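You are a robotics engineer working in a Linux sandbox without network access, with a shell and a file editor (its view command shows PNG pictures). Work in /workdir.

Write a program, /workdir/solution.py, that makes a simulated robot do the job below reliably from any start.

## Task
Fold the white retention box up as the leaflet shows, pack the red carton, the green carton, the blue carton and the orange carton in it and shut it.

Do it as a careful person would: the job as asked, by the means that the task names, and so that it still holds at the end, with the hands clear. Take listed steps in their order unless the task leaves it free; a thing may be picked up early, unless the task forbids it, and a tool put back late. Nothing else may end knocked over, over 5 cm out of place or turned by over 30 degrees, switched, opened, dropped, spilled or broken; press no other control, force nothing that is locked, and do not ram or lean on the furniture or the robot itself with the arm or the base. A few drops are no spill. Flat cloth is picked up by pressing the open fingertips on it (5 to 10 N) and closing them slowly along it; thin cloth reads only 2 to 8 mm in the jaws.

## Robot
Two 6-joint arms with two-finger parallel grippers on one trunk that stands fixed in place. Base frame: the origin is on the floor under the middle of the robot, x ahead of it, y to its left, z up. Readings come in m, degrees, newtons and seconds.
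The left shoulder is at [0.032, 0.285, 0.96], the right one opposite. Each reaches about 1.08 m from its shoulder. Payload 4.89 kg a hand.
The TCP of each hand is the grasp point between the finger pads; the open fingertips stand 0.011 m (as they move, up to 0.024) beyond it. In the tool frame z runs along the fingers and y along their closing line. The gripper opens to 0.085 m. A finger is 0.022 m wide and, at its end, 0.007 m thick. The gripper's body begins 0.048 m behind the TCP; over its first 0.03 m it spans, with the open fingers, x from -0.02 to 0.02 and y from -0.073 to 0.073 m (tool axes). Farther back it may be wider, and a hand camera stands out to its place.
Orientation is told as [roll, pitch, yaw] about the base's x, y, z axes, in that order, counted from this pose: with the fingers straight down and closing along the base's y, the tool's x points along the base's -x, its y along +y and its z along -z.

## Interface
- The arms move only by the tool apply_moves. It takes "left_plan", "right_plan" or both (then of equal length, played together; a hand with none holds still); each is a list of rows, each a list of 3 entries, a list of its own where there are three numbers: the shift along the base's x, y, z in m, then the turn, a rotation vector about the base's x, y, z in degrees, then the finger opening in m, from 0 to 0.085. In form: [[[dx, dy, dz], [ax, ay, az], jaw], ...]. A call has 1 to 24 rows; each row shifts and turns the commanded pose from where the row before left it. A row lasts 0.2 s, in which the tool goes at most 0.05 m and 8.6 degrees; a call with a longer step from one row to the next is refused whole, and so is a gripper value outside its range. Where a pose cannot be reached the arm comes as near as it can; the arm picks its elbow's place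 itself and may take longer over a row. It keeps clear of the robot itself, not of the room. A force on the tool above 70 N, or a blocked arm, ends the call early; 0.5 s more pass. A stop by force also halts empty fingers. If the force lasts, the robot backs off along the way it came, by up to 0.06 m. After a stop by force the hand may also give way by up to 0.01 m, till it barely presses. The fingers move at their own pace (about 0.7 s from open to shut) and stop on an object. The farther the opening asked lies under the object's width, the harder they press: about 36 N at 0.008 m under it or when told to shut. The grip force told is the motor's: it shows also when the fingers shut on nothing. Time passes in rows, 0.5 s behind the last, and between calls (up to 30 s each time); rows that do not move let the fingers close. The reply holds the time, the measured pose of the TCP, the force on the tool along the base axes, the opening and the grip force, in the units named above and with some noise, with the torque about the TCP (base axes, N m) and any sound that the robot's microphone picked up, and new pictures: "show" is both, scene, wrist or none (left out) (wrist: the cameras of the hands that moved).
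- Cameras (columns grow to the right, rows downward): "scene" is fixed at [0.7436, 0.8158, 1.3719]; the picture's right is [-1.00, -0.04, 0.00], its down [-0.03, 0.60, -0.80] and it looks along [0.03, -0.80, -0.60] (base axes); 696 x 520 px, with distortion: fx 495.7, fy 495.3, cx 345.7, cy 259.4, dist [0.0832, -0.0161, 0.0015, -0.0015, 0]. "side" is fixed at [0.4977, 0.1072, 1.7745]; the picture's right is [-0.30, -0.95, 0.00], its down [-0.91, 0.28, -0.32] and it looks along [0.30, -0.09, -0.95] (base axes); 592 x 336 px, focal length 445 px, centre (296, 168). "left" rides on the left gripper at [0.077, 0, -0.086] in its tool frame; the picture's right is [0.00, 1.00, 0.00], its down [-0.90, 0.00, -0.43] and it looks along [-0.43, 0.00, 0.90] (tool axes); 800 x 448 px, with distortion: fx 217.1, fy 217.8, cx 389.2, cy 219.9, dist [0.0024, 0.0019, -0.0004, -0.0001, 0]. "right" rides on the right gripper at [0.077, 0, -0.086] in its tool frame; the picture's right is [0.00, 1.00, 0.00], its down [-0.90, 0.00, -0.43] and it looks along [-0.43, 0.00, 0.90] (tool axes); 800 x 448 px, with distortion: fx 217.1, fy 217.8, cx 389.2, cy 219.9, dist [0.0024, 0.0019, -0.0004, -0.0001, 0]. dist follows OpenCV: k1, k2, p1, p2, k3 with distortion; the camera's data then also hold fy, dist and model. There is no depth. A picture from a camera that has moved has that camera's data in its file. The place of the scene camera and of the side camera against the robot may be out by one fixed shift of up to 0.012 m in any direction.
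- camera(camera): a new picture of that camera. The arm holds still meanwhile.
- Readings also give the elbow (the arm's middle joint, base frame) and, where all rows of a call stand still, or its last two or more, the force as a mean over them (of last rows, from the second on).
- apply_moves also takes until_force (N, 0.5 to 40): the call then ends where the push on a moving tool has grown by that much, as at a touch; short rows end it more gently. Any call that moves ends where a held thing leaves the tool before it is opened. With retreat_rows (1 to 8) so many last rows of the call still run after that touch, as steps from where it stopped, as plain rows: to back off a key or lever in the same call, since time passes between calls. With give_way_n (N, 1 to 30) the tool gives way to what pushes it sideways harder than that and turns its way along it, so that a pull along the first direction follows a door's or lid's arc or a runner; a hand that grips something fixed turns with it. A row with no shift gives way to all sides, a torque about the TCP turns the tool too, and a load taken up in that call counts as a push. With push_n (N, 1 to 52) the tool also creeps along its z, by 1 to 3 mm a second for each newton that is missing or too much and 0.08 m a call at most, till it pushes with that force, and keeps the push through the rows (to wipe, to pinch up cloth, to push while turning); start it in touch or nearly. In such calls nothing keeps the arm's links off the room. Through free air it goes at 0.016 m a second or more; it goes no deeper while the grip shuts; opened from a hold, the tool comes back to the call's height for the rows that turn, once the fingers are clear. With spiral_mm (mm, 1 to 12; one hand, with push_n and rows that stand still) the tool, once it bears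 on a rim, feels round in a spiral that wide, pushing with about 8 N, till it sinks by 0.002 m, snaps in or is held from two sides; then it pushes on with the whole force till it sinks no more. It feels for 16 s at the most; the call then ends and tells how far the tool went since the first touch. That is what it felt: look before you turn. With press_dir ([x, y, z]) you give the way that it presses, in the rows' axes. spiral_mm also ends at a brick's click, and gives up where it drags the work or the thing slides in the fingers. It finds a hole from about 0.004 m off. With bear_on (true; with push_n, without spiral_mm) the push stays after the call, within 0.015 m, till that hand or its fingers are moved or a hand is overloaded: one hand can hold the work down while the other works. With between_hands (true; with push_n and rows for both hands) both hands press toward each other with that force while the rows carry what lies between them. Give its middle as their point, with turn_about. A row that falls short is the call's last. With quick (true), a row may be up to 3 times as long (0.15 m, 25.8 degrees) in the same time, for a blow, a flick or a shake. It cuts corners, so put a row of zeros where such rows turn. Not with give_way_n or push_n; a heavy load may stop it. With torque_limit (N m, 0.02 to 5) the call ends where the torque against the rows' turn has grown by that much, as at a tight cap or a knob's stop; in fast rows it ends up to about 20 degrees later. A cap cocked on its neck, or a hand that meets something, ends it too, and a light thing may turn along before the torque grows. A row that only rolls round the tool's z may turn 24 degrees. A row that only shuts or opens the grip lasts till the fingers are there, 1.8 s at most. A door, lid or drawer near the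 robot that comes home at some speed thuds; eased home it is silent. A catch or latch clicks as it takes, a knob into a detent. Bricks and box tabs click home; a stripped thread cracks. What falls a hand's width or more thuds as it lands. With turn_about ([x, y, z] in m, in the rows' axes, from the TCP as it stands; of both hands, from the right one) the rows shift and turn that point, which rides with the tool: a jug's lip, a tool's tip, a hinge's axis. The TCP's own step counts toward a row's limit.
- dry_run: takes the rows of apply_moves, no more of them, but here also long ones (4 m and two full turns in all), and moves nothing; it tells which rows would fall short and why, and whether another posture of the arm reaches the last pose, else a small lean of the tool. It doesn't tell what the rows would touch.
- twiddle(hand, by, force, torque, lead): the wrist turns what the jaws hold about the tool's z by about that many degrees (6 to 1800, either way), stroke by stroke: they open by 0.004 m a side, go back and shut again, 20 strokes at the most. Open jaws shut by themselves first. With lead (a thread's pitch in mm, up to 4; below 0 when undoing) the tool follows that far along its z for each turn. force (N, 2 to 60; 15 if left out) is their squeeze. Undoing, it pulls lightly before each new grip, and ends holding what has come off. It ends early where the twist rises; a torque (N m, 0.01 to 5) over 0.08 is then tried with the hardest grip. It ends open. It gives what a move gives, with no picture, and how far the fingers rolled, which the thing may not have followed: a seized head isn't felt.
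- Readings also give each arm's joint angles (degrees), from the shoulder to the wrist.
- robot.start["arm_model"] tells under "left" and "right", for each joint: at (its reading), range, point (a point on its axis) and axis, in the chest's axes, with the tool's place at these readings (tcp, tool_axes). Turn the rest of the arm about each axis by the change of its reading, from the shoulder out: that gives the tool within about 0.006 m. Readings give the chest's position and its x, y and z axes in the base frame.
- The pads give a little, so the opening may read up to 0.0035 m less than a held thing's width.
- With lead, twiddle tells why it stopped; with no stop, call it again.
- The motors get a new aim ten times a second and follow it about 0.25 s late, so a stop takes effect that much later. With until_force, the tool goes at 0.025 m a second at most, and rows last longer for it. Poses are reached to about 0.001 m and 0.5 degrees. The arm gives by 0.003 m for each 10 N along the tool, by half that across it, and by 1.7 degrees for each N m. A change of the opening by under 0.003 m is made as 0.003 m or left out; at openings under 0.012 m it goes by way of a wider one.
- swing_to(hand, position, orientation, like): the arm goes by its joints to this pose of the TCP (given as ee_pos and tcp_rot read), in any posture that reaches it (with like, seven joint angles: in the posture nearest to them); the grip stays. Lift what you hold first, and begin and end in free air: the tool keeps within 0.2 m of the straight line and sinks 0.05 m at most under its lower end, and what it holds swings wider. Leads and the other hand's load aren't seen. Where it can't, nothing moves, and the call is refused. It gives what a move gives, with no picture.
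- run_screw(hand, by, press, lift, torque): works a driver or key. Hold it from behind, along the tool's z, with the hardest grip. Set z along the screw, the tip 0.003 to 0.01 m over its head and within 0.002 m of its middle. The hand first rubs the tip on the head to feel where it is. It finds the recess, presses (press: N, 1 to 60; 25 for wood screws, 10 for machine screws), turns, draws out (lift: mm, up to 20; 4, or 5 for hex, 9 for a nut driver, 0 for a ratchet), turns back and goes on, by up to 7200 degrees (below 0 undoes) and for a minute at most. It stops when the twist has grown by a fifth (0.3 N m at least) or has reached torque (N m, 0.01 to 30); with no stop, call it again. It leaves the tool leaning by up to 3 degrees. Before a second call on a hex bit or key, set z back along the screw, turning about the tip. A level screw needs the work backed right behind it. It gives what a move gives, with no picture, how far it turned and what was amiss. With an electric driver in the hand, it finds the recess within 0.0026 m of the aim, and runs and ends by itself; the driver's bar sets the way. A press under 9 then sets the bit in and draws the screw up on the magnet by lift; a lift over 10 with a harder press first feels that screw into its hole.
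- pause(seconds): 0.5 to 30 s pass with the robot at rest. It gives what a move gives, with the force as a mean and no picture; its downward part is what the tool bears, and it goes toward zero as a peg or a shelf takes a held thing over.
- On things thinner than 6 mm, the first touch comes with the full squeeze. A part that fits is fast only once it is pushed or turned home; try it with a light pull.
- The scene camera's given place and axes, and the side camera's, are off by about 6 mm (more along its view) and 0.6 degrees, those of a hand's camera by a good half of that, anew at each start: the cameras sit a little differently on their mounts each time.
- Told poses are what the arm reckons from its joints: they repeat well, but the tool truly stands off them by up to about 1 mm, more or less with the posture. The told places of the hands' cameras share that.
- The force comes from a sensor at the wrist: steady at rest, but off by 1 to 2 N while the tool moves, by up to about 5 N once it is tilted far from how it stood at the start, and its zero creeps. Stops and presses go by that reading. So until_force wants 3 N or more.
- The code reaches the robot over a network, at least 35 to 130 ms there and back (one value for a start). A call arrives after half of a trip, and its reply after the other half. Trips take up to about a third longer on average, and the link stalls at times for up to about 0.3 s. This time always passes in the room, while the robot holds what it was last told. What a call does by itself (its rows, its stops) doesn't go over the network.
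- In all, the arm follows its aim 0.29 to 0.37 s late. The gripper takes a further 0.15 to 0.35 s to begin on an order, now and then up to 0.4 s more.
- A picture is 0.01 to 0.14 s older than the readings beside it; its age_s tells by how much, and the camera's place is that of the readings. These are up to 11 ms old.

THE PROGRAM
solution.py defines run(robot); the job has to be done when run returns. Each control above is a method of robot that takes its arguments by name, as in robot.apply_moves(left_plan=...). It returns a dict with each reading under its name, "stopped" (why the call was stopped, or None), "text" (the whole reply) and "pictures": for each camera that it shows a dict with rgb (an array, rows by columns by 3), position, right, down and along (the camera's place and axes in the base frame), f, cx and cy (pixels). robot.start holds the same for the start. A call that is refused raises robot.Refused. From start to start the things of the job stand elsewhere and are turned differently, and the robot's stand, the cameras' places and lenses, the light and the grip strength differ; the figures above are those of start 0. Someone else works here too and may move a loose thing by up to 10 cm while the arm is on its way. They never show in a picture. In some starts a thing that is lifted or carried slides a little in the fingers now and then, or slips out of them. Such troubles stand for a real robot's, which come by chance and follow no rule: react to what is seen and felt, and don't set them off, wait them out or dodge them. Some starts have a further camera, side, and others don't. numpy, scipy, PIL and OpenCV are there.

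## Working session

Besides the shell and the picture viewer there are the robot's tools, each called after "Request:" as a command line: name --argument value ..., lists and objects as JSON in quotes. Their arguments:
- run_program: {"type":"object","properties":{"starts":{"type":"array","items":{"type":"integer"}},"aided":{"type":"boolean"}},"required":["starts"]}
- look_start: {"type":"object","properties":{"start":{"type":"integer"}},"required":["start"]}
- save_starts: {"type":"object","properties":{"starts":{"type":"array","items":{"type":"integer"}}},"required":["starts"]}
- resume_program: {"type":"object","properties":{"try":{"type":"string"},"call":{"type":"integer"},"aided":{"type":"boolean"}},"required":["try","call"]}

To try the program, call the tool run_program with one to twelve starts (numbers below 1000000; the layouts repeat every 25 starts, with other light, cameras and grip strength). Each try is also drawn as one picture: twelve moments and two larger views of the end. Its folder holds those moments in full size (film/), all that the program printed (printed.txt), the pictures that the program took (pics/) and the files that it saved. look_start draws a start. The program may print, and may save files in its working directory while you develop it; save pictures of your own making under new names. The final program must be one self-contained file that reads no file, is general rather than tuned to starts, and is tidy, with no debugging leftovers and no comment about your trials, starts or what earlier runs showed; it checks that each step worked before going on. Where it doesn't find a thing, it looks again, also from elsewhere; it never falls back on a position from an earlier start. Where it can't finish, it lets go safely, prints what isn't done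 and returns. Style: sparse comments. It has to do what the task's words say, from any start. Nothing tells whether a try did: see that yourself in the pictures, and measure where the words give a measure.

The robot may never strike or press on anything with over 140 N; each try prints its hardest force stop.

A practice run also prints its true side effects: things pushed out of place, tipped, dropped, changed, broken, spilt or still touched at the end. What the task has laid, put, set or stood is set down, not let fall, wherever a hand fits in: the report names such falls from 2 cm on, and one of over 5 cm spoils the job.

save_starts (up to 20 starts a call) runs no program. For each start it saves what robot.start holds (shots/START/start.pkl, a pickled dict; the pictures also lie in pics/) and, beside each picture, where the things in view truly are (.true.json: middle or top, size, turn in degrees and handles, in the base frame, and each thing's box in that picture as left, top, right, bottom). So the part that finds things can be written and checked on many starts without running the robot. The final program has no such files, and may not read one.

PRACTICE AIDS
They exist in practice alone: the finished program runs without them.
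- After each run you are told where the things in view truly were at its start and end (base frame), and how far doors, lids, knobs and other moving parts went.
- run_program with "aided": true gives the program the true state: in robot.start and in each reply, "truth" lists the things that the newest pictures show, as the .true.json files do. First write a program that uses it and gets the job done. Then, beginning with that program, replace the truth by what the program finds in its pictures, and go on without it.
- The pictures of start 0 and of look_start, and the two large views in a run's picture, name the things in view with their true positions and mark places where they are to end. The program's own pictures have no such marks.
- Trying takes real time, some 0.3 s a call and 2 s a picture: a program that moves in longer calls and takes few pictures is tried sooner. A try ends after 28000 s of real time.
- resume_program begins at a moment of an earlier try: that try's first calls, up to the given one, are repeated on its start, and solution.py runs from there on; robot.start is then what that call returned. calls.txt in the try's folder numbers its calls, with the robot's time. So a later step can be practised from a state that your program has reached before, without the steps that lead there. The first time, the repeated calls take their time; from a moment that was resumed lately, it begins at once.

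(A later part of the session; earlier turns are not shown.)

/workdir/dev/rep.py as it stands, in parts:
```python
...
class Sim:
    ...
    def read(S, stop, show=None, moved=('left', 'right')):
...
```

```bash
cd /workdir; cat src/4_fold.py
```

```text
# Looking round

def survey(b):
    """Finds the table's edge and the flat blank, and mirrors the scene if the lid lies to the right."""
    for y in (330, 220, 440):
        b.rest(L, F, y=y)
        pictures = b.shoot(L, F)
        views = b.views(pictures)
        edges = [table_edge(view) for view in views]
        if None in edges or np.ptp(edges) > 15:
            continue
        b.edge = np.mean(edges)
        b.state[:3] = b.edge + 200, 0, 0
        b.state = locate(b.state, views, (150, 300), range(0, 360, 4), 10)
        if support(b.state, views) > 0.4:
            if cos(b.state[2]) < 0:
                b.face(-1)
                b.state[1:3] = -b.state[1], 180 - b.state[2]
            b.state[2] = (b.state[2] + 180) % 360 - 180
            return b.views(pictures)
    raise Halt('the blank was not found')


def viewpoint(b, hand):
    spot = vec(25, -110, 135) if hand == F else vec(55, 160, 235) if b.angle('back') > 8 else vec(25, 160, 135)
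    poses = [b.at(spot, tool(180, -lean, 8 * OUT[hand])) for lean in range(0, 41, 8)]
    return next((pose for pose in poses if reachable(hand, pose)), poses[-1])


def inspect(b, *hands):
    """Looks at the box from above."""
    goals = {h: viewpoint(b, h) for h in hands}
    b.go({h: [b.risen(h, b.local(goal.p)[2] - 30)] for h, goal in goals.items()})
    b.go({h: b.via(h, goal) for h, goal in goals.items()}, still=2)
    return b.look(*hands)


def overview(b):
    try:
        return inspect(b, L, F)
    except Blocked:
        b.rest(L, F, y=250)
        b.look(L, F)
        return inspect(b, L, F)


def calibrate(b, survey_views):
    """Fits the hand cameras' mounts to several views of the flat blank."""
    views = overview(b)
    for camera, lean, x, y, z in ((90, 25, 0, 130, 110), (130, 0, 40, 140, 150)):
        b.go({h: [b.at(vec(x, 30 + out * y, z), tool(out * camera, 0, out * lean))] for h, out in OUT.items()}, still=2)
        views += b.views(b.shoot(L, F))
    b.state = refine(b.state, views, 0.5, reaches=(8, 6, 4, 3, 2, 2, 1.5), mounts=b.mounts)
    if support(b.state, views) < 0.7:
        raise Halt('the blank does not match its outline')
    for view in survey_views:
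        view.correct(b.mounts[view.name])
    b.edge = np.mean([table_edge(view) or b.edge for view in survey_views])
    overview(b)


# Placing the box with its near side over the table's edge, where a finger gets under it

def work_place(b):
    return vec(max(b.edge + 53, 618), -20, 0)


def slide(b, hands, slack=0):
    """Takes the hands along as if they were fixed to the box on its way to the work place."""
    grips = {h: (b.local(b.pose(h).p), b.axes.T @ b.pose(h).R) for h in hands}
    paths = {h: [] for h in hands}
    for place in np.linspace(b.state[:3], work_place(b) - [slack, 0, 0], 7)[1:]:
        b.state[:3] = place
        for h, (p, R) in grips.items():
            paths[h].append(Pose(b.origin + b.axes @ p, b.axes @ R, b.jaw[h]))
    b.go(paths, step=14, twist=3, still=1)


def notches(b):
    """For each hand, the fingertips' pose in one of two opposite notches of the flat blank."""
    def notch(hand, sx, lean, out, z):
        p, way = ((100.3, -140.7), (11, -11)) if hand == F else ((120.5, 140.7), (19, 8))
        x, y = p + out * vec(*way)
        return b.at(vec(sx * x - 11, y, z), tool(180, -lean * (sx > 0)), corner=(11, 0))

    for lean in range(0, 37, 6):
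        pairs = [{h: partial(notch, h, sx * OUT[h], lean) for h in (F, L)} for sx in SIDE]
        pairs = [pair for pair in pairs if all(reachable(h, pose(1, 0), pose(1, 130)) for h, pose in pair.items())]
        if pairs:
            return min(pairs, key=lambda pair: max(pose(1, 0).p[0] for pose in pair.values()))
    raise Halt('the blank is out of reach')


def slide_flat(b):
    b.go({h: b.via(h, pose(1, 130)) for h, pose in notches(b).items()}, still=2)
    b.look(L, F)
    pair = notches(b)
    b.go({h: [pose(1, 60), pose(1, 6)] for h, pose in pair.items()})
    depth = {}
    for h, pose in pair.items():
        b.move(h, pose(1, -3.5), step=1.2, until_force=4)
        depth[h] = b.pose(h).p[2] - pose(1, 0).p[2]
        if depth[h] > 0.7:
            raise Blocked('a finger came down on the blank')
    b.go({h: [pose(0, depth[h])] for h, pose in pair.items()}, step=8)
    slide(b, pair, slack=4)
    b.go({h: [pose(0.4, 0), pose(0.6, 60)] for h, pose in pair.items()})


def slide_by_wall(b, sx):
    def pose(z, jaw):
        return b.at(vec(sx * 91.4, -15, z), tool(-90), jaw)

    opening = 30 + 106 * abs(cos(b.angle(SIDE[sx])))
    b.expect({SIDE[sx]: b.angle(SIDE[sx])})
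    b.move(F, *b.via(F, pose(110, opening)), pose(62, opening), still=2)
    b.feel(F, pose(30, opening))
    b.move(F, pose(30, 2), still=2)
    slide(b, [F])
    b.move(F, b.by(F, jaw=30), still=2)
    b.move(F, pose(100, 30))


def withdraw(b):
    """Frees both hands after a move that went wrong."""
    b.go({h: [b.by(h, jaw=b.width(h) + 18 if 2 < b.width(h) < 60 else None)] for h in (L, F)}, still=2)
    for hand in (L, F):
        with suppress(Blocked):
            b.move(hand, b.by(hand, -60 * b.axes.T @ b.pose(hand).R[:, 2]), step=15)


def attempt(b, act, *arguments):
    """Does one step, frees the hands if it goes wrong, and looks at the outcome."""
    try:
        act(b, *arguments)
    except Blocked:
        withdraw(b)
    return overview(b)


def place(b, margin):
    for _ in range(6):
        if (abs(b.state[:3] - work_place(b)) < [margin, 2.5 * margin, margin / 2]).all():
            return
        upright = [sx for sx, side in SIDE.items() if b.angle(side) > 62]
        attempt(b, partial(slide_by_wall, sx=upright[-1]) if upright else slide_flat)
    raise Halt("the box did not come to the table's edge")


# Folding

def fold(b, act, least, margin=15):
    """Repeats a step on the creases that rest under their least angle."""
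    for tries in range(3):
        short = [name for name in least if b.angle(name) < least[name]]
        if not short:
            return
        place(b, margin)
        attempt(b, act, short, tries)
    for name in least:
        if b.angle(name) < least[name] - 5:
            raise Halt(f'the {name} panel does not stay folded')


def hold(b, hand, x, y, R, force=35, jaw=0):
    """Pins the card to the table; the other hand then looks where it has settled."""
    b.move(hand, *b.via(hand, b.at(vec(x, y, 100), R, jaw)), b.at(vec(x, y, 68), R, jaw))
    b.feel(hand, b.at(vec(x, y, 14), R, jaw))
    b.press(hand, force, bear_on=True)
    b.look(F if hand == L else L)


def unhold(b, hand):
    b.move(hand, b.by(hand, 20 * UP), b.by(hand, vec(0, 30 * OUT[hand], 90)))


def crack_far_side(b, _, tries):
    """Pins the far side and tilts the rest of the blank, so that this side stands off the table afterwards."""
    R, top = tool(180, -40, -8), 42 + 4 * tries

    def pose(a, out=0):
        return b.at(vec(91.4 - 235.8 * cos(a) - out, -25, 235.8 * sin(a)) + 20 * R[:, 2], R, corner=(-11, 0))

    hold(b, L, 112, 10, tool(90, 0, 10), force=25)
    b.expect({'far': 15})
    b.move(F, b.at(vec(-120, -130, 110), tool(180, 0, -10)), b.shifted(pose(0, 27), 70 * UP), pose(-1, 27), pose(-1))
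    b.move(F, *map(pose, np.linspace(0, top, 8)), still=2)
    b.dwell(1.5)
    b.move(F, *map(pose, np.linspace(top, 16, 4)[1:]))
    b.move(L, b.by(L, 40 * UP))
    b.move(F, pose(8), pose(-1), pose(-1, 35), b.shifted(pose(0, 35), 80 * UP))


def beside(b, sx, r, z, lean, y=-25):
    """The fingertips r outside a side's crease."""
    return b.at(vec(sx * (91.4 + r), y, z), tool(180, sx * lean, -8), corner=(sx * 11, 0))


def raise_side(b, sx, top):
    def against(a, lean, depth):
        slope = max(a, 90 - lean)
        return beside(b, sx, 53 * cos(a) + 1.5 * sin(a) - depth * cos(slope),
                      1.5 + 53 * sin(a) - 1.5 * cos(a) - depth * sin(slope), lean)

    side = SIDE[sx]
    if b.angle(side) > 60:
        first = [(b.angle(side) - 12, 12, 12)]
    else:
        first = [(-8, 40, 14), (60, 25, 12)] if sx < 0 else [(20, 8, 15), (55, 8, 12)]
    path = [against(*k) for k in graded(22, *first, (110, 12, 12), (140, 5, 12), (top, 5, 12))]
    passing = b.at(vec(sx * 120, -130, 110), tool(180, 0, -10))
    b.expect({side: 90, f'{side} front ear': -35, f'{side} back ear': -35})
    b.move(F, passing, b.shifted(path[0], vec(sx * 25, 0, 85)), b.shifted(path[0], vec(sx * 20, 0, 0)))
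    b.move(F, *path, still=2)
    b.dwell(3)
    b.move(F, against(130, 8, 12), against(110, 10, 12), against(80, 10, 12), beside(b, sx, 40, 90, 5), passing)


def raise_sides(b, short, tries):
    hold(b, L, 0, 30, tool(90, 0, 30))
    for sx, side in SIDE.items():
        if side in short:
            raise_side(b, sx, 163 + 2 * tries)
    unhold(b, L)


def fork(b, hand, pose, start, top, rest, seconds, lead=6):
    """Turns a panel that lies between the almost shut fingers past its angle, and brings it back."""
    b.move(hand, pose(start, 6), still=2)
    b.move(hand, *[pose(a, 6, lead=lead) for a in np.linspace(start, top, 2 + int(top - start) // 8)[1:]], still=2)
    b.dwell(seconds)
    b.move(hand, *[pose(a, 6, lead=ahead) for a, ahead in graded(9, (top, lead), (rest, 0))[1:]])
    b.move(hand, pose(rest, 25), still=2)


def fold_ear(b, hand, sx, top, rest):
    sy = OUT[hand]
    name = f'{SIDE[sx]} {END[sy]} ear'
    start = b.angle(name)

    def pose(a, jaw, z=33, lead=0):
        return b.at(vec(sx * (91.4 - 47 * sin(a)), sy * (73.2 + 47 * cos(a)), z),
                    tool(90 * sy + sx * sy * (a + lead) + 180 * (sx < 0)), jaw)

    b.expect({name: rest, SIDE[sx]: 88})
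    b.move(hand, *b.via(hand, pose(start, 50, 90)), pose(start, 50, 66), still=2)
    b.feel(hand, pose(start, 50))
    fork(b, hand, pose, start, top, rest + 2, 3, lead=9.5)
    b.move(hand, pose(rest + 2, 25, 90))


def fold_ears(b, short, tries):
    hand, helper = (F, L) if 'front' in short[0] else (L, F)
    if helper == L:
        hold(b, L, 0, 30, tool(90, 0, 30))
    else:
        hold(b, F, -20, -15, tool(-90, -8, -27))
    top, rest = (144, 83) if hand == F else (151, 89)
    for name in short:
        fold_ear(b, hand, -1 if 'near' in name else 1, top + 3 * tries, rest)
    unhold(b, helper)


def lift(b, hand, r, x, top):
    """Raises the front or the back wall with a finger that reaches under it from beyond the table's edge."""
    sy, R = OUT[hand], tool(180, -55)
    x = min(x, b.local(vec(b.edge, b.origin[1] + sy * (76.5 + r), 0))[0] - 19)

    def pose(a, out=0):
        p = vec(x - out, sy * (76.5 + r * cos(a) + 1.5 * sin(a)), 1.5 + r * sin(a) - 1.5 * cos(a))
        return b.at(p + 18 * R[:, 2], R, corner=(-11, -7 * sy))

    b.move(hand, b.at(vec(-150, sy * (50 + r), b.tip(hand)[2]), tool(180, -30, 10 * sy)),
           b.shifted(pose(0, 32), 60 * UP), pose(-2, 32), pose(-2))
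    b.move(hand, *map(pose, np.linspace(0, top, 14)), still=2)
    b.dwell(2)
    b.move(hand, *map(pose, np.linspace(top, 0.4 * top, 5)[1:]), pose(0.4 * top, 36))


def square_side(b, sx):
    """Pushes a side upright, so that its ear fits under the wall top."""
    b.move(F, beside(b, sx, 22, 115, 6, -45), beside(b, sx, 22, 44, 6, -45), still=1)
    b.move(F, beside(b, sx, -0.5, 44, 6, -45), step=5, still=8)
    b.move(F, beside(b, sx, 15, 44, 6, -45), beside(b, sx, 15, 115, 6, -45))


def on_inner_wall(x, wall, top, inner, r, off=0):
    """A point off the inner wall's outer face, r from its crease, and that face's normal."""
    angles = np.cumsum([wall, top, inner])
    normal = vec(0, -sin(angles[2]), -cos(angles[2]))
    p = vec(x, -76.5 - cos(angles) @ [53.1, 6.8, r], 1.5 + sin(angles) @ [53.1, 6.8, r])
    return p + normal * (1.5 + off), normal


def roll_over(b):
    """Rolls the wall top and the inner wall over the upright front wall, and lets them spring back."""
    def pose(wall, top, inner, r, lean, off=0):
        return b.touching(*on_inner_wall(-30, wall, top, inner, r, off), tool(180, 0, -lean))

    b.expect({'front': 52, 'top': 55, 'inner': 18})
    b.move(F, b.at(vec(-60, -215, 130), tool(180, -10, -25)), b.at(vec(-70, -215, 70), tool(180, -20, -35)),
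           pose(40, 0, 0, 39, 56, 12), pose(44, 0, 0, 39, 56))
    b.move(F, *chain(pose, 6, (44, 0, 0, 39, 56), (90, 0, 0, 32, 42)), still=1)
    b.move(F, *chain(pose, 8, (90, 0, 0, 32, 42), (90, 50, 8, 11, 26)), still=1)
    b.move(F, *chain(pose, 6, (90, 50, 8, 11, 26), (90, 97, 12, 13, 5)), still=1)
    b.dwell(1.5)
    b.move(F, *chain(pose, 4, (90, 97, 12, 13, 5), (90, 97, 14, 26, 5), (90, 97, 42, 38, 5)), still=1)
    b.dwell(1.5)
    b.move(F, *chain(pose, 7, (90, 97, 42, 38, 5), (53, 56, 20, 34, 30)), pose(53, 56, 20, 34, 30, 25))


def tuck(b):
    """One finger closes the inner wall down while the other keeps the front wall upright; they end pinching both."""
    def pose(wall, top, inner, lean, gap, off=0):
        return b.at(on_inner_wall(-50, wall, top, inner, 43, off)[0], tool(180, 0, -lean), gap, (0, gap / 2))

    def astride(slope, r, lean):
        tip = on_inner_wall(-50, 90, 85, 5 + slope, r)[0]
        gap = (tip[1] + 78) / cos(lean)
        return b.at(tip, tool(180, 0, -lean), gap, (0, gap / 2))

    def pinch(z, gap, jaw):
        return b.at(vec(-50, -78, z), tool(), gap, (0, -gap / 2))._replace(jaw=jaw)

    start = 52, 55, 18, 48, 62
    b.expect({'front': 50, 'top': 50, 'inner': 60})
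    b.move(F, pose(*start, off=25), still=3)
    b.move(F, pose(*start), *chain(pose, 12, start, (88, 68, 26, 20, 56)), still=1)
    # The finger drags the inner wall upward, or else its tabs would jam on the floor.
    b.move(F, *chain(astride, 6, (0, 43, 20), (20, 41, 16), (45, 38.5, 10)), still=1)
    b.move(F, *chain(astride, 5, (45, 38.5, 10), (62, 37, 4), (71, 36.5, 0)), still=1)
    b.move(F, *[pinch(*k) for k in graded(8, (21, 20, 12), (27.5, 10, 0))], still=3)
    for rise in (0, 2, 2, 2, 0):
        b.move(F, b.by(F, rise * UP), still=4)
        if 6 < b.width(F) < 11:
            return
    raise Blocked('the inner wall did not go down')


def seat(b):
    """L presses on the wall top while F works the tabs into their slots."""
    R = tool(90, 9, 14)
    b.move(L, b.by(L, 20 * UP), b.at(vec(45, 10, 90), R), b.at(vec(50, -72, 90), R), still=1)
    b.move(L, b.at(vec(50, -72, 66), R))
    for _ in range(4):
        b.press(L, 22, bear_on=True)
        for jaw in (4, 13):
            b.move(F, b.by(F, jaw=jaw), still=4)
        b.press(L, 45)
        if b.heard.count('click') >= 2 or b.tip(L)[2] < 56:
            b.assume({'top': 94, 'inner': 86, 'near': 90, 'far': 90, 'near front ear': 90, 'far front ear': 90})
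            b.expect({'front': 90})
            break
    b.move(L, b.by(L, 35 * UP), b.by(L, vec(0, 110, 60)))
    b.move(F, b.by(F, jaw=32), still=2)
    b.move(F, b.by(F, 75 * UP))


def fold_front(b, *_):
    hold(b, L, 28, 18, tool(90, 5, 25))
    if b.angle('front') < 38:
        b.expect({'front': 48})
        lift(b, F, 88, -86, 88)
        inspect(b, F)
        if b.angle('front') < 38:
            raise Blocked('the front wall did not rise')
    for sx in SIDE:
        square_side(b, sx)
    if b.angle('top') + b.angle('inner') < 55:
        roll_over(b)
    tuck(b)
    seat(b)


def hold_for_lid(b):
    hold(b, F, 12, -10, tool(-90, 12, -18))


def raise_back(b, *_):
    """Swings the back wall upright; it springs back to about a third of that."""
    hold_for_lid(b)
    b.expect({'back': 37, 'lid': 8})
    if b.angle('flap') < 20:
        lift(b, L, 215, -78, 92)
    else:
        lift(b, L, 170, -88.5, 92)
    b.move(L, b.by(L, vec(-30, 15, 70)))
    unhold(b, F)


class Lid:
    """The lid's frame: x as in the box, u along it from its hinge, n out of its inner face."""

    def __init__(self, b, back, lid):
        self.b, self.axes = b, turn(back + lid - 90, 0, 0)
        self.hinge = vec(0, 76.5 + 53.2 * cos(back), 1.5 + 53.2 * sin(back))

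    def point(self, x, u, n):
        return self.hinge + self.axes @ vec(x, -n, u)

    def at(self, x, u, n, R, jaw=0):
        return self.b.at(self.point(x, u, n), self.axes @ R, jaw)


def fork_wing(b, lid, sx):
    def pose(a, jaw, u=106, lead=0):
        return lid.at(sx * (87 + 33 * cos(a)), u, 33 * sin(a), tool(180 - sx * (a + lead), 0, -12 * sin(a)), jaw)

    start = b.angle(f'{SIDE[sx]} wing')
    b.expect({f'{SIDE[sx]} wing': 59})
    b.move(L, lid.at(0, 240, 20, tool()), pose(start, 70, 215), still=2)
    b.move(L, pose(start, 70))
    fork(b, L, pose, start, 105, 60, 1.5)
    b.move(L, pose(60, 25, 215))


def fork_flap(b, lid, top):
    def pose(a, jaw, out=0, lead=0):
        r = 24 + out * cos(30)
        return lid.at(-25 - out * sin(30), 143 + r * cos(a), r * sin(a), turn(a + lead, 0, 0) @ tool(180, -30), jaw)

    start = b.angle('flap')
    b.expect({'flap': 58})
    b.move(L, lid.at(0, 240, 20, tool()), pose(start, 60, 45), still=2)
    b.move(L, pose(start, 60))
    fork(b, L, pose, start, top, 60, 1.5)
    b.move(L, pose(60, 25, 45))


def fork_lid_parts(b, short, tries):
    hold_for_lid(b)
    lid = Lid(b, b.angle('back'), b.angle('lid'))
    b.expect({name: b.angle(name) for name in ('back', 'lid')})
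    for sx, side in SIDE.items():
        if f'{side} wing' in short:
            fork_wing(b, lid, sx)
    if 'flap' in short:
        fork_flap(b, lid, 105 + 4 * tries)
    unhold(b, F)


def press_wing(b, sx, top):
    """Leans a wing inward, lays the lid on the table by it and presses it almost flat."""
    back, lid = b.angle('back'), b.angle('lid')

    def pose(raised, x, n, lean):
        return b.at(Lid(b, raised * back, raised * lid).point(sx * x, 85, n), tool(180, sx * lean), corner=(sx * 11, 0))

    def on_wing(a):
        return pose(0, 87 + 33.7 * cos(a) + 1.5 * sin(a), 33.7 * sin(a) - 1.5 * cos(a), 5)

    b.expect({f'{SIDE[sx]} wing': 94, 'back': 25, 'lid': 5})
    b.move(L, pose(1, 130, 100, 8), pose(1, 130, 20, 8))
    b.move(L, pose(1, 108, 20, 8), pose(1, 80, 30, 8), step=8, still=1)
    b.move(L, *[pose(raised, 80, 30, 8) for raised in np.linspace(1, 0, 7)[1:]], still=1)
    b.move(L, *map(on_wing, np.linspace(112, top, 7)), still=2)
    b.dwell(3)
    b.move(L, *map(on_wing, np.linspace(top, 110, 5)[1:]),
           pose(0.4, 82, 30, 8), pose(0.4, 115, 30, 8), pose(0.4, 115, 110, 8))


def press_wings(b, short, tries):
    hold(b, F, 0, -5, tool(-90, 0, -18), force=42, jaw=84)
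    for name in short:
        if b.bent:
            inspect(b, L)
        press_wing(b, -1 if 'near' in name else 1, 167 + 2 * tries)
    unhold(b, F)
```

```bash
cd /workdir; cat src/5_pack.py; tail -c 600 solution.py
```

```text
# Cartons

def search(b, colours):
    """Finds cartons on the table, from as many viewpoints as it takes."""
    best = {}
    for lean, y in ((28, 300), (0, 330), (18, 480), (18, 160)):
        b.rest(L, F, lean=lean, y=y)
        views = b.views(b.shoot(L, F))
        for colour in colours:
            carton = find_carton(views, colour, b.edge)
            if carton and (colour not in best or carton.misfit < best[colour].misfit):
                best[colour] = carton
        if len(best) == len(colours) and all(carton.misfit < 2.5 for carton in best.values()):
            break
    b.cartons.update(best)
    for colour in colours:
        if colour not in best:
            raise Halt(f'the {colour} carton was not found')


def spot(b, hand, colour, misfit=3):
    """Looks at a carton from close above; whether it is clearly seen where it was expected."""
    before, carton = b.cartons[colour], find_carton(b.views(b.shoot(hand)), colour, b.edge)
    if carton is None:
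        search(b, [colour])
        return False
    b.cartons[colour] = carton
    return carton.misfit < misfit and norm(carton.p - before.p) < 25


def others(b, colour):
    return [carton for name, carton in b.cartons.items() if name != colour]


class Grasp:
    def __init__(self, carton, hand, quarter, lean, skew, play):
        camera = carton.yaw + 90 * quarter + skew
        along, across = vec(cos(camera), sin(camera), 0), vec(-sin(camera), cos(camera), 0)
        self.hand, self.width, self.R = hand, carton.size[1 - quarter % 2], tool(camera, *lean * along[:2])
        self.opening = min(85, self.width + play + abs(skew))
        self.widest = (self.width + 22 * abs(sin(skew))) / cos(skew)
        self.height = max(carton.size[2] - 14, 4 + 11 * abs(sin(lean)))
        self.tip = vec(*carton.p[:2], TABLE + self.height) - 7 * sin(lean) * along
        self.feet = np.array([self.tip + a * along + k * (self.opening / 2 + 8) * across
                              for a, k in product((-11, 0, 11, 25 * sin(lean)), (-1, 1))])
        self.awkward = abs(lean) + 30 * (quarter % 2) + 2 * abs(skew)

    def at(self, up=0, jaw=None, shift=0):
        return tip_at(self.tip + up * UP + shift, self.R, self.width)._replace(jaw=jaw or self.width - 10)

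    def lookout(self):
        return self.at(0, 85, -80 * self.R[:, 2])

    def room(self, card, cartons):
        """How far the open hand keeps from these points of the card and from these cartons."""
        x, y, z = ((card - self.tip) @ self.R).T
        deep = np.interp(-z, (50, 60, 90, 100), (11, 20, 38, 100))
        wide = self.opening / 2 + np.interp(-z, (30, 50, 65), (8, 20, 35))
        return min([*np.maximum(abs(x) - deep, abs(y) - wide), *(carton.distance(self.feet) for carton in cartons), 8])


def choose_grasp(b, colour, hands=(L, F)):
    carton, card, options = b.cartons[colour], BLANK.raised(b.state), []
    leans, skews = (0, 12, -12, 24, -24, 34, -34, 44, -44, -54), (0, -20, 20, -35, 35)
    for hand, quarter, lean, skew, play in product(hands, range(4), leans, skews, (20, 11)):
        grasp = Grasp(carton, hand, quarter, lean, skew, play)
        if grasp.widest < 80 and reachable(hand, grasp.at(), grasp.lookout()):
            cost = grasp.awkward + abs(posture(hand, grasp.at())[1]) / 30 + 80 * (OUT[hand] * (carton.p[1] - 90) < 0)
            options.append((cost - 12 * grasp.room(card, others(b, colour)) - 3 * play, grasp))
    if not options:
        raise Blocked(f'the {colour} carton is out of reach')
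    return min(options, key=lambda option: option[0])[1]


def hover(b, hand, goal):
    """Brings a hand down on a pose from above, with the other one out of its way."""
    b.rest(*[h for h in OUT if h != hand or norm(b.pose(h).p - goal.p) > 120])
    high = goal._replace(p=vec(*goal.p[:2], max(goal.p[2], b.pose(hand).p[2])))
    b.move(hand, *b.via(hand, high if reachable(hand, high) else goal), goal, still=2)


def pick(b, colour):
    for tries in range(5):
        grasp = choose_grasp(b, colour)
        hand = grasp.hand
        hover(b, hand, grasp.lookout())
        if not spot(b, hand, colour, 3 + tries):
            continue
        grasp = choose_grasp(b, colour, [hand])
        b.move(hand, *b.via(hand, grasp.lookout()._replace(jaw=grasp.opening)), still=2)
        if b.move(hand, grasp.at(20, grasp.opening), grasp.at(0, grasp.opening), step=5, until_force=8):
            b.move(hand, grasp.at(), still=2)
            if grasp.width - 5 < b.width(hand) < grasp.widest + 5:
                return grasp
            b.move(hand, b.by(hand, jaw=grasp.opening), still=2)
        b.move(hand, b.by(hand, 80 * UP))
    raise Blocked(f'the {colour} carton could not be gripped')


def behind_walls(b, grasp):
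    """Whether a carton has to rise over the box's walls before it can be moved."""
    return b.angle('front') > 45 and -150 < b.local(grasp.tip)[1] < 120


def carry(b, colour, grasp, way, goal, opening):
    """Takes the gripped carton along the way and sets it down; it is then expected under the hand."""
    hand, carton = grasp.hand, b.cartons[colour]
    try:
        b.move(hand, grasp.at(68 if behind_walls(b, grasp) else 28), step=20, holding=True)
        b.move(hand, *b.via(hand, way[0]), *way[1:], step=30, holding=True, still=1)
        b.move(hand, b.shifted(goal, 25 * UP), step=20, holding=True)
        b.move(hand, b.shifted(goal, -3 * UP), step=4, holding=True, until_force=4)
    finally:
        b.cartons[colour] = carton._replace(p=vec(*b.pose(hand).p[:2], carton.p[2]))
    b.move(hand, b.by(hand, 0.7 * UP, opening), still=2)
    b.move(hand, b.by(hand, 90 * UP), still=1)


def let_go(b):
    """Sets down whatever is gripped and lifts the hands."""
    for hand in (L, F):
        if b.jaw[hand] > 10 and b.width(hand) > b.jaw[hand] + 4:
            b.move(hand, b.by(hand, (6 - b.tip(hand)[2]) * UP), step=4, until_force=4)
    withdraw(b)


def in_the_way(b, p, margin):
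    """Whether the flat blank passes near this point on its way to the work place."""
    for x, y, yaw in np.linspace(b.state[:3], work_place(b), 12):
        q = (p - [x, y, 0]) @ turn(0, 0, yaw)
        if norm(np.maximum(abs(q[:2] - [0, 64]) - [145, 254], 0)) < margin:
            return True
    return False


def park(b, colour, grasp):
    """Sets a gripped carton down where it is out of the way and easy to reach."""
    hand, carton = grasp.hand, b.cartons[colour]
    spots = [vec(b.edge + x, OUT[hand] * y, carton.p[2]) for x, y in product((90, 180, 270), (400, 470, 540))]
    spots = [p for p in spots if not in_the_way(b, p, 80) and all(norm(c.p - p) > 100 for c in others(b, colour))
             and reachable(hand, tip_at(p, tool()), grasp.at(30, shift=p - carton.p))]
    if not spots:
        raise Blocked(f'there is no free place for the {colour} carton')
    shift = min(spots, key=lambda p: norm(p - carton.p)) - carton.p
    way = [grasp.at(68 if behind_walls(b, grasp) else 28, shift=shift)]
    carry(b, colour, grasp, way, grasp.at(shift=shift), grasp.opening)
    spot(b, hand, colour)


def clear_way(b):
    for _ in range(10):
        colours = [colour for colour, carton in b.cartons.items() if in_the_way(b, carton.p, 65)]
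        if not colours:
            return b.rest(L, F)
        colour = max(colours, key=lambda c: abs(b.cartons[c].p[1]))
        try:
            park(b, colour, pick(b, colour))
        except Blocked:
            let_go(b)
            search(b, [colour])
    raise Halt("a carton stays in the blank's way")


def put_in(b, colour):
    def pose(x, y, up, lean=0):
        return b.at(vec(x, y, grasp.height + up), tool(180, 0, lean), grasp.width)._replace(jaw=grasp.at().jaw)

    def merit(slot):
        middle = np.array([pose(slot[0] + x, slot[1], 0).p for x in (-25, 0, 25)])
        return min(12, *(carton.distance(middle) for carton in others(b, colour))), OUT[grasp.hand] * slot[1]

    grasp = pick(b, colour)
    for _ in range(2):
        if grasp.awkward:
            park(b, colour, grasp)
            grasp = pick(b, colour)
    if behind_walls(b, grasp):
        way = []
    elif grasp.hand == L:
        way = [pose(220, max(b.tip(L)[1], 140), 28), pose(220, 70, 28), pose(150, 20, 35), pose(140, 20, 68)]
    else:
        way = [pose(40, -150, 28), pose(40, -125, 68)]
    x, y = max(product((38, -38), (28, -26)), key=merit)
    lean = 5 if y < 0 else -3
    carry(b, colour, grasp, way + [pose(x, y, 68, lean)], pose(x, y, 3, lean), grasp.width + 5)


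def in_box(b, carton):
    """Whether a carton lies in the box, clear of where the wings and the flap come down."""
    return (abs(b.local(carton.corners()) - [0, 6, 0]) < [84, 68, 50]).all()


def pack(b, colour):
    """A carton that fell in is taken up again and set down properly."""
    for tries in range(5):
        set_down = True
        try:
            put_in(b, colour)
        except Blocked:
            set_down = False
            let_go(b)
        b.rest(L, F)
        carton = find_carton(overview(b), colour, b.edge)
        if carton:
            b.cartons[colour] = carton
            if in_box(b, carton) and (set_down or tries > 1):
                return
    raise Halt(f'the {colour} carton did not get into the box')


# Shutting

def shut(b, *_):
    """L raises the back wall and lowers the lid; F holds the box at first and then guides the flap in."""
    def behind(back, angle, u, x, lean_x, lean_y, gap=0):
        lid = Lid(b, back, angle)
        return b.touching(lid.point(x, u, -1.5 - gap), lid.axes[:, 1], tool(90, lean_x, lean_y))

    def lower(start, end, u_start, u_end):
        stages = graded(2 + (end - start) // 4, (start, u_start), (end, u_end))[1:]
        b.feel(L, *[behind(90, a, u, 0, 0, max(80 - a, 12)) for a, u in stages], force=12)

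    def at_flap(distance, height):
        return b.at(vec(0, 76.5 - distance, 54.6 + height), tool(-90, 0, -10), corner=(-11, 0))

    back, angle, ledge, press = b.angle('back'), b.angle('lid'), tool(-90, 0, -45), tool(-90, 0, -20)
    b.go({F: b.via(F, b.at(vec(-15, -90, 120), ledge)),
          L: [b.at(vec(-170, 260, 235), tool(135, -40)), b.at(vec(-170, 220, 120), tool(90, -60))]})
    b.move(F, b.at(vec(-15, -73, 64), ledge, corner=(11, 0)))
    b.press(F, 35, bear_on=True)
    b.expect({'back': 88, 'lid': 88})
    b.move(L, behind(back, angle, 110, -140, -55, 0, 10), behind(back, angle, 110, -74, -55, 0, 28))
    b.move(L, *chain(behind, 8, (back, angle, 110, -74, -55, 0, 15), (90, 0, 100, -74, -50, 10, 0)), still=1)
    b.move(L, *chain(behind, 5, (90, 0, 100, -74, -50, 10), (90, 10, 80, -68, -30, 35), (90, 28, 56, 0, 0, 48)), still=1)
    lower(28, 53, 56, 56)
    b.move(F, b.by(F, 18 * UP), step=6)
    b.move(F, b.by(F, vec(0, -50, 5)), still=1)
    lower(53, 68, 56, 48)
    b.move(F, at_flap(195, 18), at_flap(172, 14))
    b.move(F, at_flap(162, 10), at_flap(150, 6), at_flap(138, 5), step=3, still=1)
    lower(68, 79, 48, 48)
    b.move(F, at_flap(160, 8), step=8)
    lower(79, 89, 48, 48)
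    b.move(F, b.at(vec(0, -90, 105), press), b.at(vec(0, -52, 90), press))
    b.move(L, b.by(L, vec(0, 30, 60)))
    b.move(F, b.at(vec(0, -52, 59.5), press), step=3, still=2)
    b.dwell(2)
    b.move(F, b.by(F, 60 * UP), step=5)
    b.assume({'flap': 88})


def push_in(b):
    """Pushes the shut box clear of the table's edge."""
    R, distance = tool(180, -25), b.edge + 110 - b.origin[0]
    b.rest(L)
    b.move(F, b.at(vec(-125, 0, 100), R), b.at(vec(-108, 0, 22), R, corner=(-11, 0)))
    b.move(F, b.at(vec(distance - 93, 0, 22), R, corner=(-11, 0)), step=8, still=1)
    b.move(F, b.by(F, vec(-25, 0, 0)), b.by(F, vec(-30, 0, 110)))
    b.state[:2] += distance * b.axes[:2, 0]


def prepare(b):
    views = survey(b)
    search(b, list(HUES))
    clear_way(b)
    place(b, 8)
    calibrate(b, views)


def finish(b):
    attempt(b, push_in)
    b.rest(L, F)


def job(b):
    return [
        ("bring the blank to the table's edge", prepare),
        ('crease the far side', partial(fold, act=crack_far_side, least={'far': 9}, margin=9)),
        ('fold the sides up', partial(fold, act=raise_sides, least={'near': 88, 'far': 88}, margin=10)),
        ('fold the front ears in', partial(fold, act=fold_ears, least={'near front ear': 75, 'far front ear': 75}, margin=25)),
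        ('fold the back ears in', partial(fold, act=fold_ears, least={'far back ear': 86, 'near back ear': 86}, margin=25)),
        ('fold and lock the front wall', partial(fold, act=fold_front, least={'front': 84, 'inner': 74}, margin=5)),
        ('fold the back wall up', partial(fold, act=raise_back, least={'back': 25}, margin=7)),
        ('fold the wings and the flap', partial(fold, act=fork_lid_parts, least={'near wing': 45, 'far wing': 45, 'flap': 50})),
        ('set the wings upright', partial(fold, act=press_wings, least={'near wing': 92, 'far wing': 92})),
        ('raise the back wall again', partial(fold, act=raise_back, least={'back': 30}, margin=9)),
        *[(f'pack the {colour} carton', partial(pack, colour=colour)) for colour in HUES],
        ('shut the lid', partial(fold, act=shut, least={'back': 84, 'lid': 84})),
        ("push the box away from the table's edge", finish),
    ]


def run(robot):
    b = Bot(robot)
    steps = job(b)
    try:
        while steps:
            steps[0][1](b)
            steps.pop(0)
    except (Halt, robot.Refused) as trouble:
        print(f'Stopped: {trouble}. Not done: {"; ".join(name for name, _ in steps)}.')
        try:
            let_go(b)
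            b.rest(L, F)
        except (Halt, robot.Refused):
            print('The hands could not be moved clear.')
63631331, -3.8718928535238897, -1.5153819177950087, 0.3660813891986911, -0.052531322758668904, -0.005914162294582917]}, 'heard': 'click, click', 'cartons': {'red': ([879.3941993115823, -388.29683541344855, 750.5], 5.291594016943102, [66.0, 36.0, 21.0]), 'green': ([750.8460822019092, -399.8255285432885, 750.5], 40.842318152355915, [66.0, 36.0, 21.0]), 'blue': ([842.0976671320134, 400.02730777945214, 750.5], 78.74207660592985, [66.0, 36.0, 21.0]), 'orange': ([736.1616377139634, 452.30375408553994, 750.5], 17.206479603820075, [66.0, 36.0, 21.0])}, 'slots': {}, 'jaw': {'left': 0.0, 'right': 0.0}}
```

Request:
resume_program --try "057_start109" --call 399 --aided true

```text
start 109: the program ran to its end; ended at 1020 s after 142 calls; force stops 0; side effects: none; picture: runs/058_start109/film.png
truly, at the start (base frame, m): white retention box middle [0.752, 0.078, 0.741], turned 173.0 degrees; red carton middle [0.88, 0.389, 0.75], turned -5.0 degrees; white retention box inside top [0.752, 0.076, 0.743], turned 173.0 degrees; green carton middle [0.903, 0.316, 0.75], turned 140.0 degrees; blue carton middle [0.72, -0.308, 0.75], turned 102.0 degrees; orange carton middle [0.732, -0.452, 0.75], turned 162.0 degrees; white retention box lid flap middle [0.718, -0.215, 0.741], turned to 0.0 degrees (shut 90.0, open 0.0); white retention box right lid wing middle [0.622, -0.113, 0.741], turned to 0.0 degrees (shut 90.0, open 0.0); white retention box lid middle [0.729, -0.122, 0.741], turned to 0.0 degrees (shut 90.0, open 0.0); white retention box left lid wing middle [0.835, -0.137, 0.741], turned to 0.0 degrees (shut 90.0, open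 0.0); white retention box right back ear middle [0.623, -0.01, 0.741], turned to 0.0 degrees (shut 90.0, open 0.0); white retention box back wall middle [0.74, -0.025, 0.741], turned to -0.0 degrees (shut 90.0, open 0.0)
truly, at the end (base frame, m): white retention box middle [0.679, 0.023, 0.741], turned -179.0 degrees; red carton middle [0.716, 0.05, 0.753], turned 2.0 degrees; white retention box inside top [0.679, 0.021, 0.743], turned -179.0 degrees; green carton middle [0.641, 0.047, 0.753], turned -178.0 degrees; blue carton middle [0.718, -0.005, 0.753], turned -179.0 degrees; orange carton middle [0.644, -0.005, 0.753], turned -179.0 degrees; white retention box wall top middle [0.678, 0.096, 0.794], turned to 94.5 degrees (shut 90.0, open 0.0); white retention box left front ear middle [0.74, 0.097, 0.768], turned to 89.6 degrees (shut 90.0, open 0.0); white retention box front wall middle [0.678, 0.099, 0.768], turned to 89.5 degrees (shut 90.0, open 0.0); white retention box lid flap middle [0.678, 0.088, 0.773], turned to 87.5 degrees (shut 90.0, open 0.0); white retention box inner wall middle [0.678, 0.092, 0.768], turned to 84.7 degrees (shut 90.0, open 0.0); white retention box right front ear middle [0.616, 0.095, 0.767], turned to 89.6 degrees (shut 90.0, open 0.0); white retention box back wall middle [0.681, -0.055, 0.768], turned to 87.6 degrees (shut 90.0, open 0.0); white retention box left back ear middle [0.743, -0.049, 0.768], turned to 89.5 degrees (shut 90.0, open 0.0); white retention box right back ear middle [0.62, -0.052, 0.767], turned to 89.5 degrees (shut 90.0, open 0.0); white retention box lid middle [0.68, 0.015, 0.795], turned to 92.2 degrees (shut 90.0, open 0.0)
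truly, parts that move: white retention box lid flap turns from 90 (shut) to 0 (open) degrees: 0 at the start, 0 to 112.9 on the way, 87.5 at the end; white retention box right lid wing turns from 90 (shut) to 0 (open) degrees: 0 at the start, 0 to 163.6 on the way, 93.7 at the end; white retention box lid turns from 90 (shut) to 0 (open) degrees: 0 at the start, -1.8 to 92.2 on the way, 92.2 at the end; white retention box left lid wing turns from 90 (shut) to 0 (open) degrees: 0 at the start, 0 to 165.2 on the way, 94.6 at the end; white retention box right back ear turns from 90 (shut) to 0 (open) degrees: 0 at the start, -69.6 to 156.1 on the way, 89.5 at the end; white retention box back wall turns from 90 (shut) to 0 (open) degrees: -0 at the start, -1.2 to 90.5 on the way, 87.6 at the end; white retention box inner wall turns from 90 (shut) to 0 (open) degrees: -0 at the start, -0 to 109.1 on the way, 84.7 at the end; white retention box wall top turns from 90 (shut) to 0 (open) degrees: -0 at the start, -0 to 98.5 on the way, 94.5 at the end
```

```bash
cd /workdir; ls runs | tail -3; ./show 058_start109 10
```

```text
057_start115
057_start117
058_start109
== step 10 pack the red carton call 0
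 . hover 3 r tip [258.4 -365.8 99.1] F [-0.3 -0.3 0.2] w 85.3
L1 pack t=816 [625.2 -19.2 -0.7] sup 0.81 err [-0.8 -0.2 0.3]
== step 11 pack the green carton call 21
 . hover 24 r tip [130.2 -379.7 99.5] F [1. -0.8 -0.1] w 85.3
L3 pack t=848 [625.2 -19.5 -0.7] sup 0.83 err [-0.8 -0.5 0.3] inner=70(85)
== step 12 pack the blue carton call 42
 . hover 45 l tip [211.8 422.2 99.7] F [-0.1 -0.1 -0.5] w 85.0
L5 pack t=887 [625.5 -19.6 -0.7] sup 0.85 err [-0.5 -0.6 0.3] inner=70(85)
== step 13 pack the orange carton call 64
 . hover 67 l tip [105.1 473. 99.] F [0.4 -0.4 0.] w 85.0
 !! Blocked a carton slipped out of the fingers in carry
L7 pack t=919 [625.6 -19.7 -0.7] sup 0.86 err [-0.4 -0.7 0.3] inner=70(85)
 . hover 87 r tip [144.5 19.4 99.6] F [0.7 -0.4 0.3] w 85.3
L9 pack t=950 [625.5 -19.5 -0.7] sup 0.86 err [-0.5 -0.5 0.3] inner=70(85)
== step 14 shut the lid call 105
 . shut 108 r tip [-15.6 -64.9 62.3] F [-7. -1.1 30.6] w 0.0
 . shut 110 l tip [-73.7 89.7 154.4] F [-1.1 -1.1 -0.7] w 0.0
 . shut 111 l tip [0.1 53.9 107.1] F [-1.2 0.4 1.5] w 0.0
 . lower 112 l tip [0.8 33.8 91.1] F [0.4 1. 1.5] w 0.0
 . shut 114 r tip [-15.8 -115. 70.9] F [0.2 -1.2 -0.1] w 0.0
 . lower 115 l tip [-0.5 33.2 75.8] F [0.9 -0.2 2.5] w 0.0
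 . shut 117 r tip [0.2 -72.2 57.9] F [0.1 -3.5 0.2] w 0.0
 . lower 118 l tip [-0.2 29.6 66.2] F [-0.1 2.8 6.8] w 0.0
 . lower 120 l tip [-0.1 28.4 59.7] F [-0.2 0.2 5.] w 0.0
 . shut 123 r tip [0.4 -52.6 59.5] F [0.8 -0.7 1.4] w 0.0
L10 attempt t=1000 [626.7 -23.4 -0.8] sup 0.85 err [-0.3 -1.4 0.2] inner=70(85) back=84 lid=94(92) flap=105(88)
== step 15 push the box away from the table's edge call 130
 . push_in 134 r tip [-49. 0.5 16.8] F [0.3 0.2 -1.2] w 0.0
L11 attempt t=1016 [679. -23.4 -1.5] sup 0.84 err [-0. -0.4 -0.5] inner=69(85) flap=106(88)
== step 16 end call 142
```

```bash
cd /workdir; src/build dev; python -c "import ast;ast.parse(open('solution.py').read())"
```

```text
(no output)
```

Request:
run_program --starts '[125,130,132,135,137,139,141,143,144,145,147,148]' --aided true

```text
start 125: the program ran to its end; ended at 1025 s after 555 calls; force stops 0; side effects: none; picture: runs/059_start125/film.png
truly, at the start (base frame, m): white retention box middle [0.758, -0.028, 0.741], turned -41.0 degrees; red carton middle [0.907, 0.421, 0.75], turned 113.0 degrees; white retention box inside top [0.759, -0.027, 0.743], turned -41.0 degrees; green carton middle [0.845, 0.325, 0.75], turned -139.0 degrees; blue carton middle [0.665, -0.337, 0.75], turned 31.0 degrees; orange carton middle [0.868, -0.366, 0.75], turned 47.0 degrees; white retention box left lid wing middle [0.811, 0.197, 0.741], turned to 0.0 degrees (shut 90.0, open 0.0); white retention box inner wall middle [0.652, -0.151, 0.741], turned to -0.0 degrees (shut 90.0, open 0.0); white retention box right front ear middle [0.78, -0.183, 0.741], turned to -0.0 degrees (shut 90.0, open 0.0); white retention box left back ear middle [0.736, 0.126, 0.741], turned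 to 0.0 degrees (shut 90.0, open 0.0); white retention box wall top middle [0.671, -0.129, 0.741], turned to -0.0 degrees (shut 90.0, open 0.0); white retention box front wall middle [0.691, -0.106, 0.741], turned to -0.0 degrees (shut 90.0, open 0.0); white retention box left side middle [0.669, 0.049, 0.741], turned to -0.0 degrees (shut 90.0, open 0.0); white retention box right side middle [0.848, -0.106, 0.741], turned to -0.0 degrees (shut 90.0, open 0.0); white retention box lid middle [0.89, 0.124, 0.741], turned to 0.0 degrees (shut 90.0, open 0.0); white retention box lid flap middle [0.951, 0.195, 0.741], turned to 0.0 degrees (shut 90.0, open 0.0)
truly, at the end (base frame, m): white retention box middle [0.68, -0.02, 0.741], turned 0.0 degrees; red carton middle [0.717, 0.007, 0.753], turned -180.0 degrees; white retention box inside top [0.68, -0.018, 0.743], turned 0.0 degrees; green carton middle [0.641, 0.008, 0.753], turned -180.0 degrees; blue carton middle [0.719, -0.048, 0.753], turned 0.0 degrees; orange carton middle [0.643, -0.047, 0.753], turned 0.0 degrees; white retention box wall top middle [0.681, -0.093, 0.794], turned to 93.7 degrees (shut 90.0, open 0.0); white retention box front wall middle [0.681, -0.097, 0.768], turned to 89.5 degrees (shut 90.0, open 0.0); white retention box right front ear middle [0.743, -0.093, 0.768], turned to 89.6 degrees (shut 90.0, open 0.0); white retention box lid flap middle [0.681, -0.085, 0.774], turned to 87.7 degrees (shut 90.0, open 0.0); white retention box inner wall middle [0.681, -0.09, 0.768], turned to 85.5 degrees (shut 90.0, open 0.0); white retention box left front ear middle [0.619, -0.094, 0.768], turned to 89.6 degrees (shut 90.0, open 0.0); white retention box back wall middle [0.68, 0.058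, 0.768], turned to 87.6 degrees (shut 90.0, open 0.0); white retention box right back ear middle [0.742, 0.054, 0.768], turned to 89.5 degrees (shut 90.0, open 0.0); white retention box left back ear middle [0.618, 0.053, 0.768], turned to 89.5 degrees (shut 90.0, open 0.0); white retention box lid middle [0.68, -0.013, 0.795], turned to 91.9 degrees (shut 90.0, open 0.0)
truly, parts that move: white retention box left lid wing turns from 90 (shut) to 0 (open) degrees: 0 at the start, 0 to 164.1 on the way, 94 at the end; white retention box inner wall turns from 90 (shut) to 0 (open) degrees: -0 at the start, -0 to 109.3 on the way, 85.5 at the end; white retention box right front ear turns from 90 (shut) to 0 (open) degrees: -0 at the start, -64.4 to 140.9 on the way, 89.6 at the end; white retention box left back ear turns from 90 (shut) to 0 (open) degrees: 0 at the start, -68.6 to 151.7 on the way, 89.5 at the end; white retention box wall top turns from 90 (shut) to 0 (open) degrees: -0 at the start, -0 to 98.7 on the way, 93.7 at the end; white retention box front wall turns from 90 (shut) to 0 (open) degrees: -0 at the start, -0.1 to 90.5 on the way, 89.5 at the end; white retention box left side turns from 90 (shut) to 0 (open) degrees: -0 at the start, -0 to 157.9 on the way, 90.9 at the end; white retention box right side turns from 90 (shut) to 0 (open) degrees: -0 at the start, -0 to 156.7 on the way, 89.7 at the end

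start 130: the program ran to its end; ended at 875 s after 467 calls; force stops 0; side effects: none; picture: runs/059_start130/film.png
truly, at the start (base frame, m): white retention box middle [0.828, -0.082, 0.741], turned 151.0 degrees; red carton middle [0.96, 0.348, 0.75], turned 167.0 degrees; white retention box inside top [0.827, -0.083, 0.743], turned 151.0 degrees; green carton middle [0.746, 0.346, 0.75], turned -151.0 degrees; blue carton middle [0.678, -0.54, 0.75], turned -175.0 degrees; orange carton middle [0.88, -0.463, 0.75], turned 72.0 degrees; white retention box right lid wing middle [0.635, -0.209, 0.741], turned to 0.0 degrees (shut 90.0, open 0.0); white retention box lid flap middle [0.685, -0.339, 0.741], turned to 0.0 degrees (shut 90.0, open 0.0); white retention box lid middle [0.73, -0.258, 0.741], turned to 0.0 degrees (shut 90.0, open 0.0); white retention box right back ear middle [0.675, -0.114, 0.741], turned to 0.0 degrees (shut 90.0, open 0.0); white retention box back wall middle [0.778, -0.172, 0.741], turned to -0.0 degrees (shut 90.0, open 0.0); white retention box left lid wing middle [0.823, -0.312, 0.741], turned to 0.0 degrees (shut 90.0, open 0.0); white retention box right side middle [0.725, -0.024, 0.741], turned to -0.0 degrees (shut 90.0, open 0.0); white retention box right front ear middle [0.774, 0.065, 0.741], turned to -0.0 degrees (shut 90.0, open 0.0); white retention box left back ear middle [0.882, -0.228, 0.741], turned to 0.0 degrees (shut 90.0, open 0.0)
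truly, at the end (base frame, m): white retention box middle [0.681, 0.022, 0.741], turned -180.0 degrees; red carton middle [0.718, 0.05, 0.753], turned -179.0 degrees; white retention box inside top [0.681, 0.021, 0.743], turned -180.0 degrees; green carton middle [0.642, 0.049, 0.753], turned -180.0 degrees; blue carton middle [0.719, -0.006, 0.753], turned -179.0 degrees; orange carton middle [0.642, -0.005, 0.753], turned 0.0 degrees; white retention box wall top middle [0.68, 0.096, 0.794], turned to 94.5 degrees (shut 90.0, open 0.0); white retention box front wall middle [0.68, 0.099, 0.768], turned to 89.5 degrees (shut 90.0, open 0.0); white retention box left front ear middle [0.742, 0.096, 0.767], turned to 89.6 degrees (shut 90.0, open 0.0); white retention box lid flap middle [0.68, 0.088, 0.773], turned to 87.5 degrees (shut 90.0, open 0.0); white retention box inner wall middle [0.68, 0.092, 0.768], turned to 84.7 degrees (shut 90.0, open 0.0); white retention box right front ear middle [0.619, 0.095, 0.767], turned to 89.6 degrees (shut 90.0, open 0.0); white retention box back wall middle [0.681, -0.055, 0.768], turned to 87.6 degrees (shut 90.0, open 0.0); white retention box left back ear middle [0.743, -0.051, 0.767], turned to 89.5 degrees (shut 90.0, open 0.0); white retention box right back ear middle [0.62, -0.052, 0.767], turned to 89.5 degrees (shut 90.0, open 0.0); white retention box lid middle [0.681, 0.015, 0.795], turned to 92.2 degrees (shut 90.0, open 0.0)
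truly, parts that move: white retention box right lid wing turns from 90 (shut) to 0 (open) degrees: 0 at the start, 0 to 163.7 on the way, 93.7 at the end; white retention box lid flap turns from 90 (shut) to 0 (open) degrees: 0 at the start, -2.8 to 110.8 on the way, 87.5 at the end; white retention box lid turns from 90 (shut) to 0 (open) degrees: 0 at the start, -1.6 to 92.2 on the way, 92.2 at the end; white retention box right back ear turns from 90 (shut) to 0 (open) degrees: 0 at the start, -70.8 to 153 on the way, 89.5 at the end; white retention box back wall turns from 90 (shut) to 0 (open) degrees: -0 at the start, -1.1 to 90.5 on the way, 87.6 at the end; white retention box left lid wing turns from 90 (shut) to 0 (open) degrees: 0 at the start, 0 to 162.2 on the way, 92.9 at the end; white retention box right side turns from 90 (shut) to 0 (open) degrees: -0 at the start, -0 to 158.6 on the way, 91.2 at the end; white retention box right front ear turns from 90 (shut) to 0 (open) degrees: -0 at the start, -70.8 to 143.5 on the way, 89.6 at the end

start 132: the program ran to its end; ended at 922 s after 487 calls; force stops 0; side effects: none; picture: runs/059_start132/film.png
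truly, at the start (base frame, m): white retention box middle [0.802, 0.025, 0.741], turned 174.0 degrees; red carton middle [0.804, 0.282, 0.75], turned 3.0 degrees; white retention box inside top [0.801, 0.023, 0.743], turned 174.0 degrees; green carton middle [0.726, 0.403, 0.75], turned 96.0 degrees; blue carton middle [0.762, -0.427, 0.75], turned -171.0 degrees; orange carton middle [0.66, -0.356, 0.75], turned 69.0 degrees; white retention box right front ear middle [0.694, 0.139, 0.741], turned to -0.0 degrees (shut 90.0, open 0.0); white retention box right lid wing middle [0.674, -0.168, 0.741], turned to 0.0 degrees (shut 90.0, open 0.0); white retention box lid flap middle [0.772, -0.268, 0.741], turned to 0.0 degrees (shut 90.0, open 0.0); white retention box lid middle [0.781, -0.175, 0.741], turned to 0.0 degrees (shut 90.0, open 0.0); white retention box right side middle [0.684, 0.037, 0.741], turned to -0.0 degrees (shut 90.0, open 0.0); white retention box inner wall middle [0.818, 0.187, 0.741], turned to -0.0 degrees (shut 90.0, open 0.0); white retention box right back ear middle [0.674, -0.065, 0.741], turned to 0.0 degrees (shut 90.0, open 0.0); white retention box wall top middle [0.815, 0.157, 0.741], turned to -0.0 degrees (shut 90.0, open 0.0); white retention box front wall middle [0.812, 0.128, 0.741], turned to -0.0 degrees (shut 90.0, open 0.0); white retention box back wall middle [0.791, -0.078, 0.741], turned to -0.0 degrees (shut 90.0, open 0.0)
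truly, at the end (base frame, m): white retention box middle [0.681, 0.021, 0.741], turned -178.0 degrees; red carton middle [0.716, 0.047, 0.753], turned 2.0 degrees; white retention box inside top [0.681, 0.019, 0.743], turned -178.0 degrees; green carton middle [0.642, 0.046, 0.753], turned 2.0 degrees; blue carton middle [0.72, -0.007, 0.753], turned -179.0 degrees; orange carton middle [0.643, -0.008, 0.753], turned 1.0 degrees; white retention box wall top middle [0.679, 0.095, 0.794], turned to 94.6 degrees (shut 90.0, open 0.0); white retention box left front ear middle [0.74, 0.096, 0.767], turned to 89.6 degrees (shut 90.0, open 0.0); white retention box front wall middle [0.678, 0.098, 0.768], turned to 89.5 degrees (shut 90.0, open 0.0); white retention box lid flap middle [0.679, 0.086, 0.773], turned to 87.6 degrees (shut 90.0, open 0.0); white retention box inner wall middle [0.679, 0.091, 0.768], turned to 84.6 degrees (shut 90.0, open 0.0); white retention box right front ear middle [0.617, 0.093, 0.767], turned to 89.6 degrees (shut 90.0, open 0.0); white retention box back wall middle [0.683, -0.057, 0.768], turned to 87.6 degrees (shut 90.0, open 0.0); white retention box left back ear middle [0.744, -0.051, 0.767], turned to 89.5 degrees (shut 90.0, open 0.0); white retention box right back ear middle [0.621, -0.054, 0.767], turned to 89.5 degrees (shut 90.0, open 0.0); white retention box lid middle [0.681, 0.014, 0.795], turned to 92.1 degrees (shut 90.0, open 0.0)
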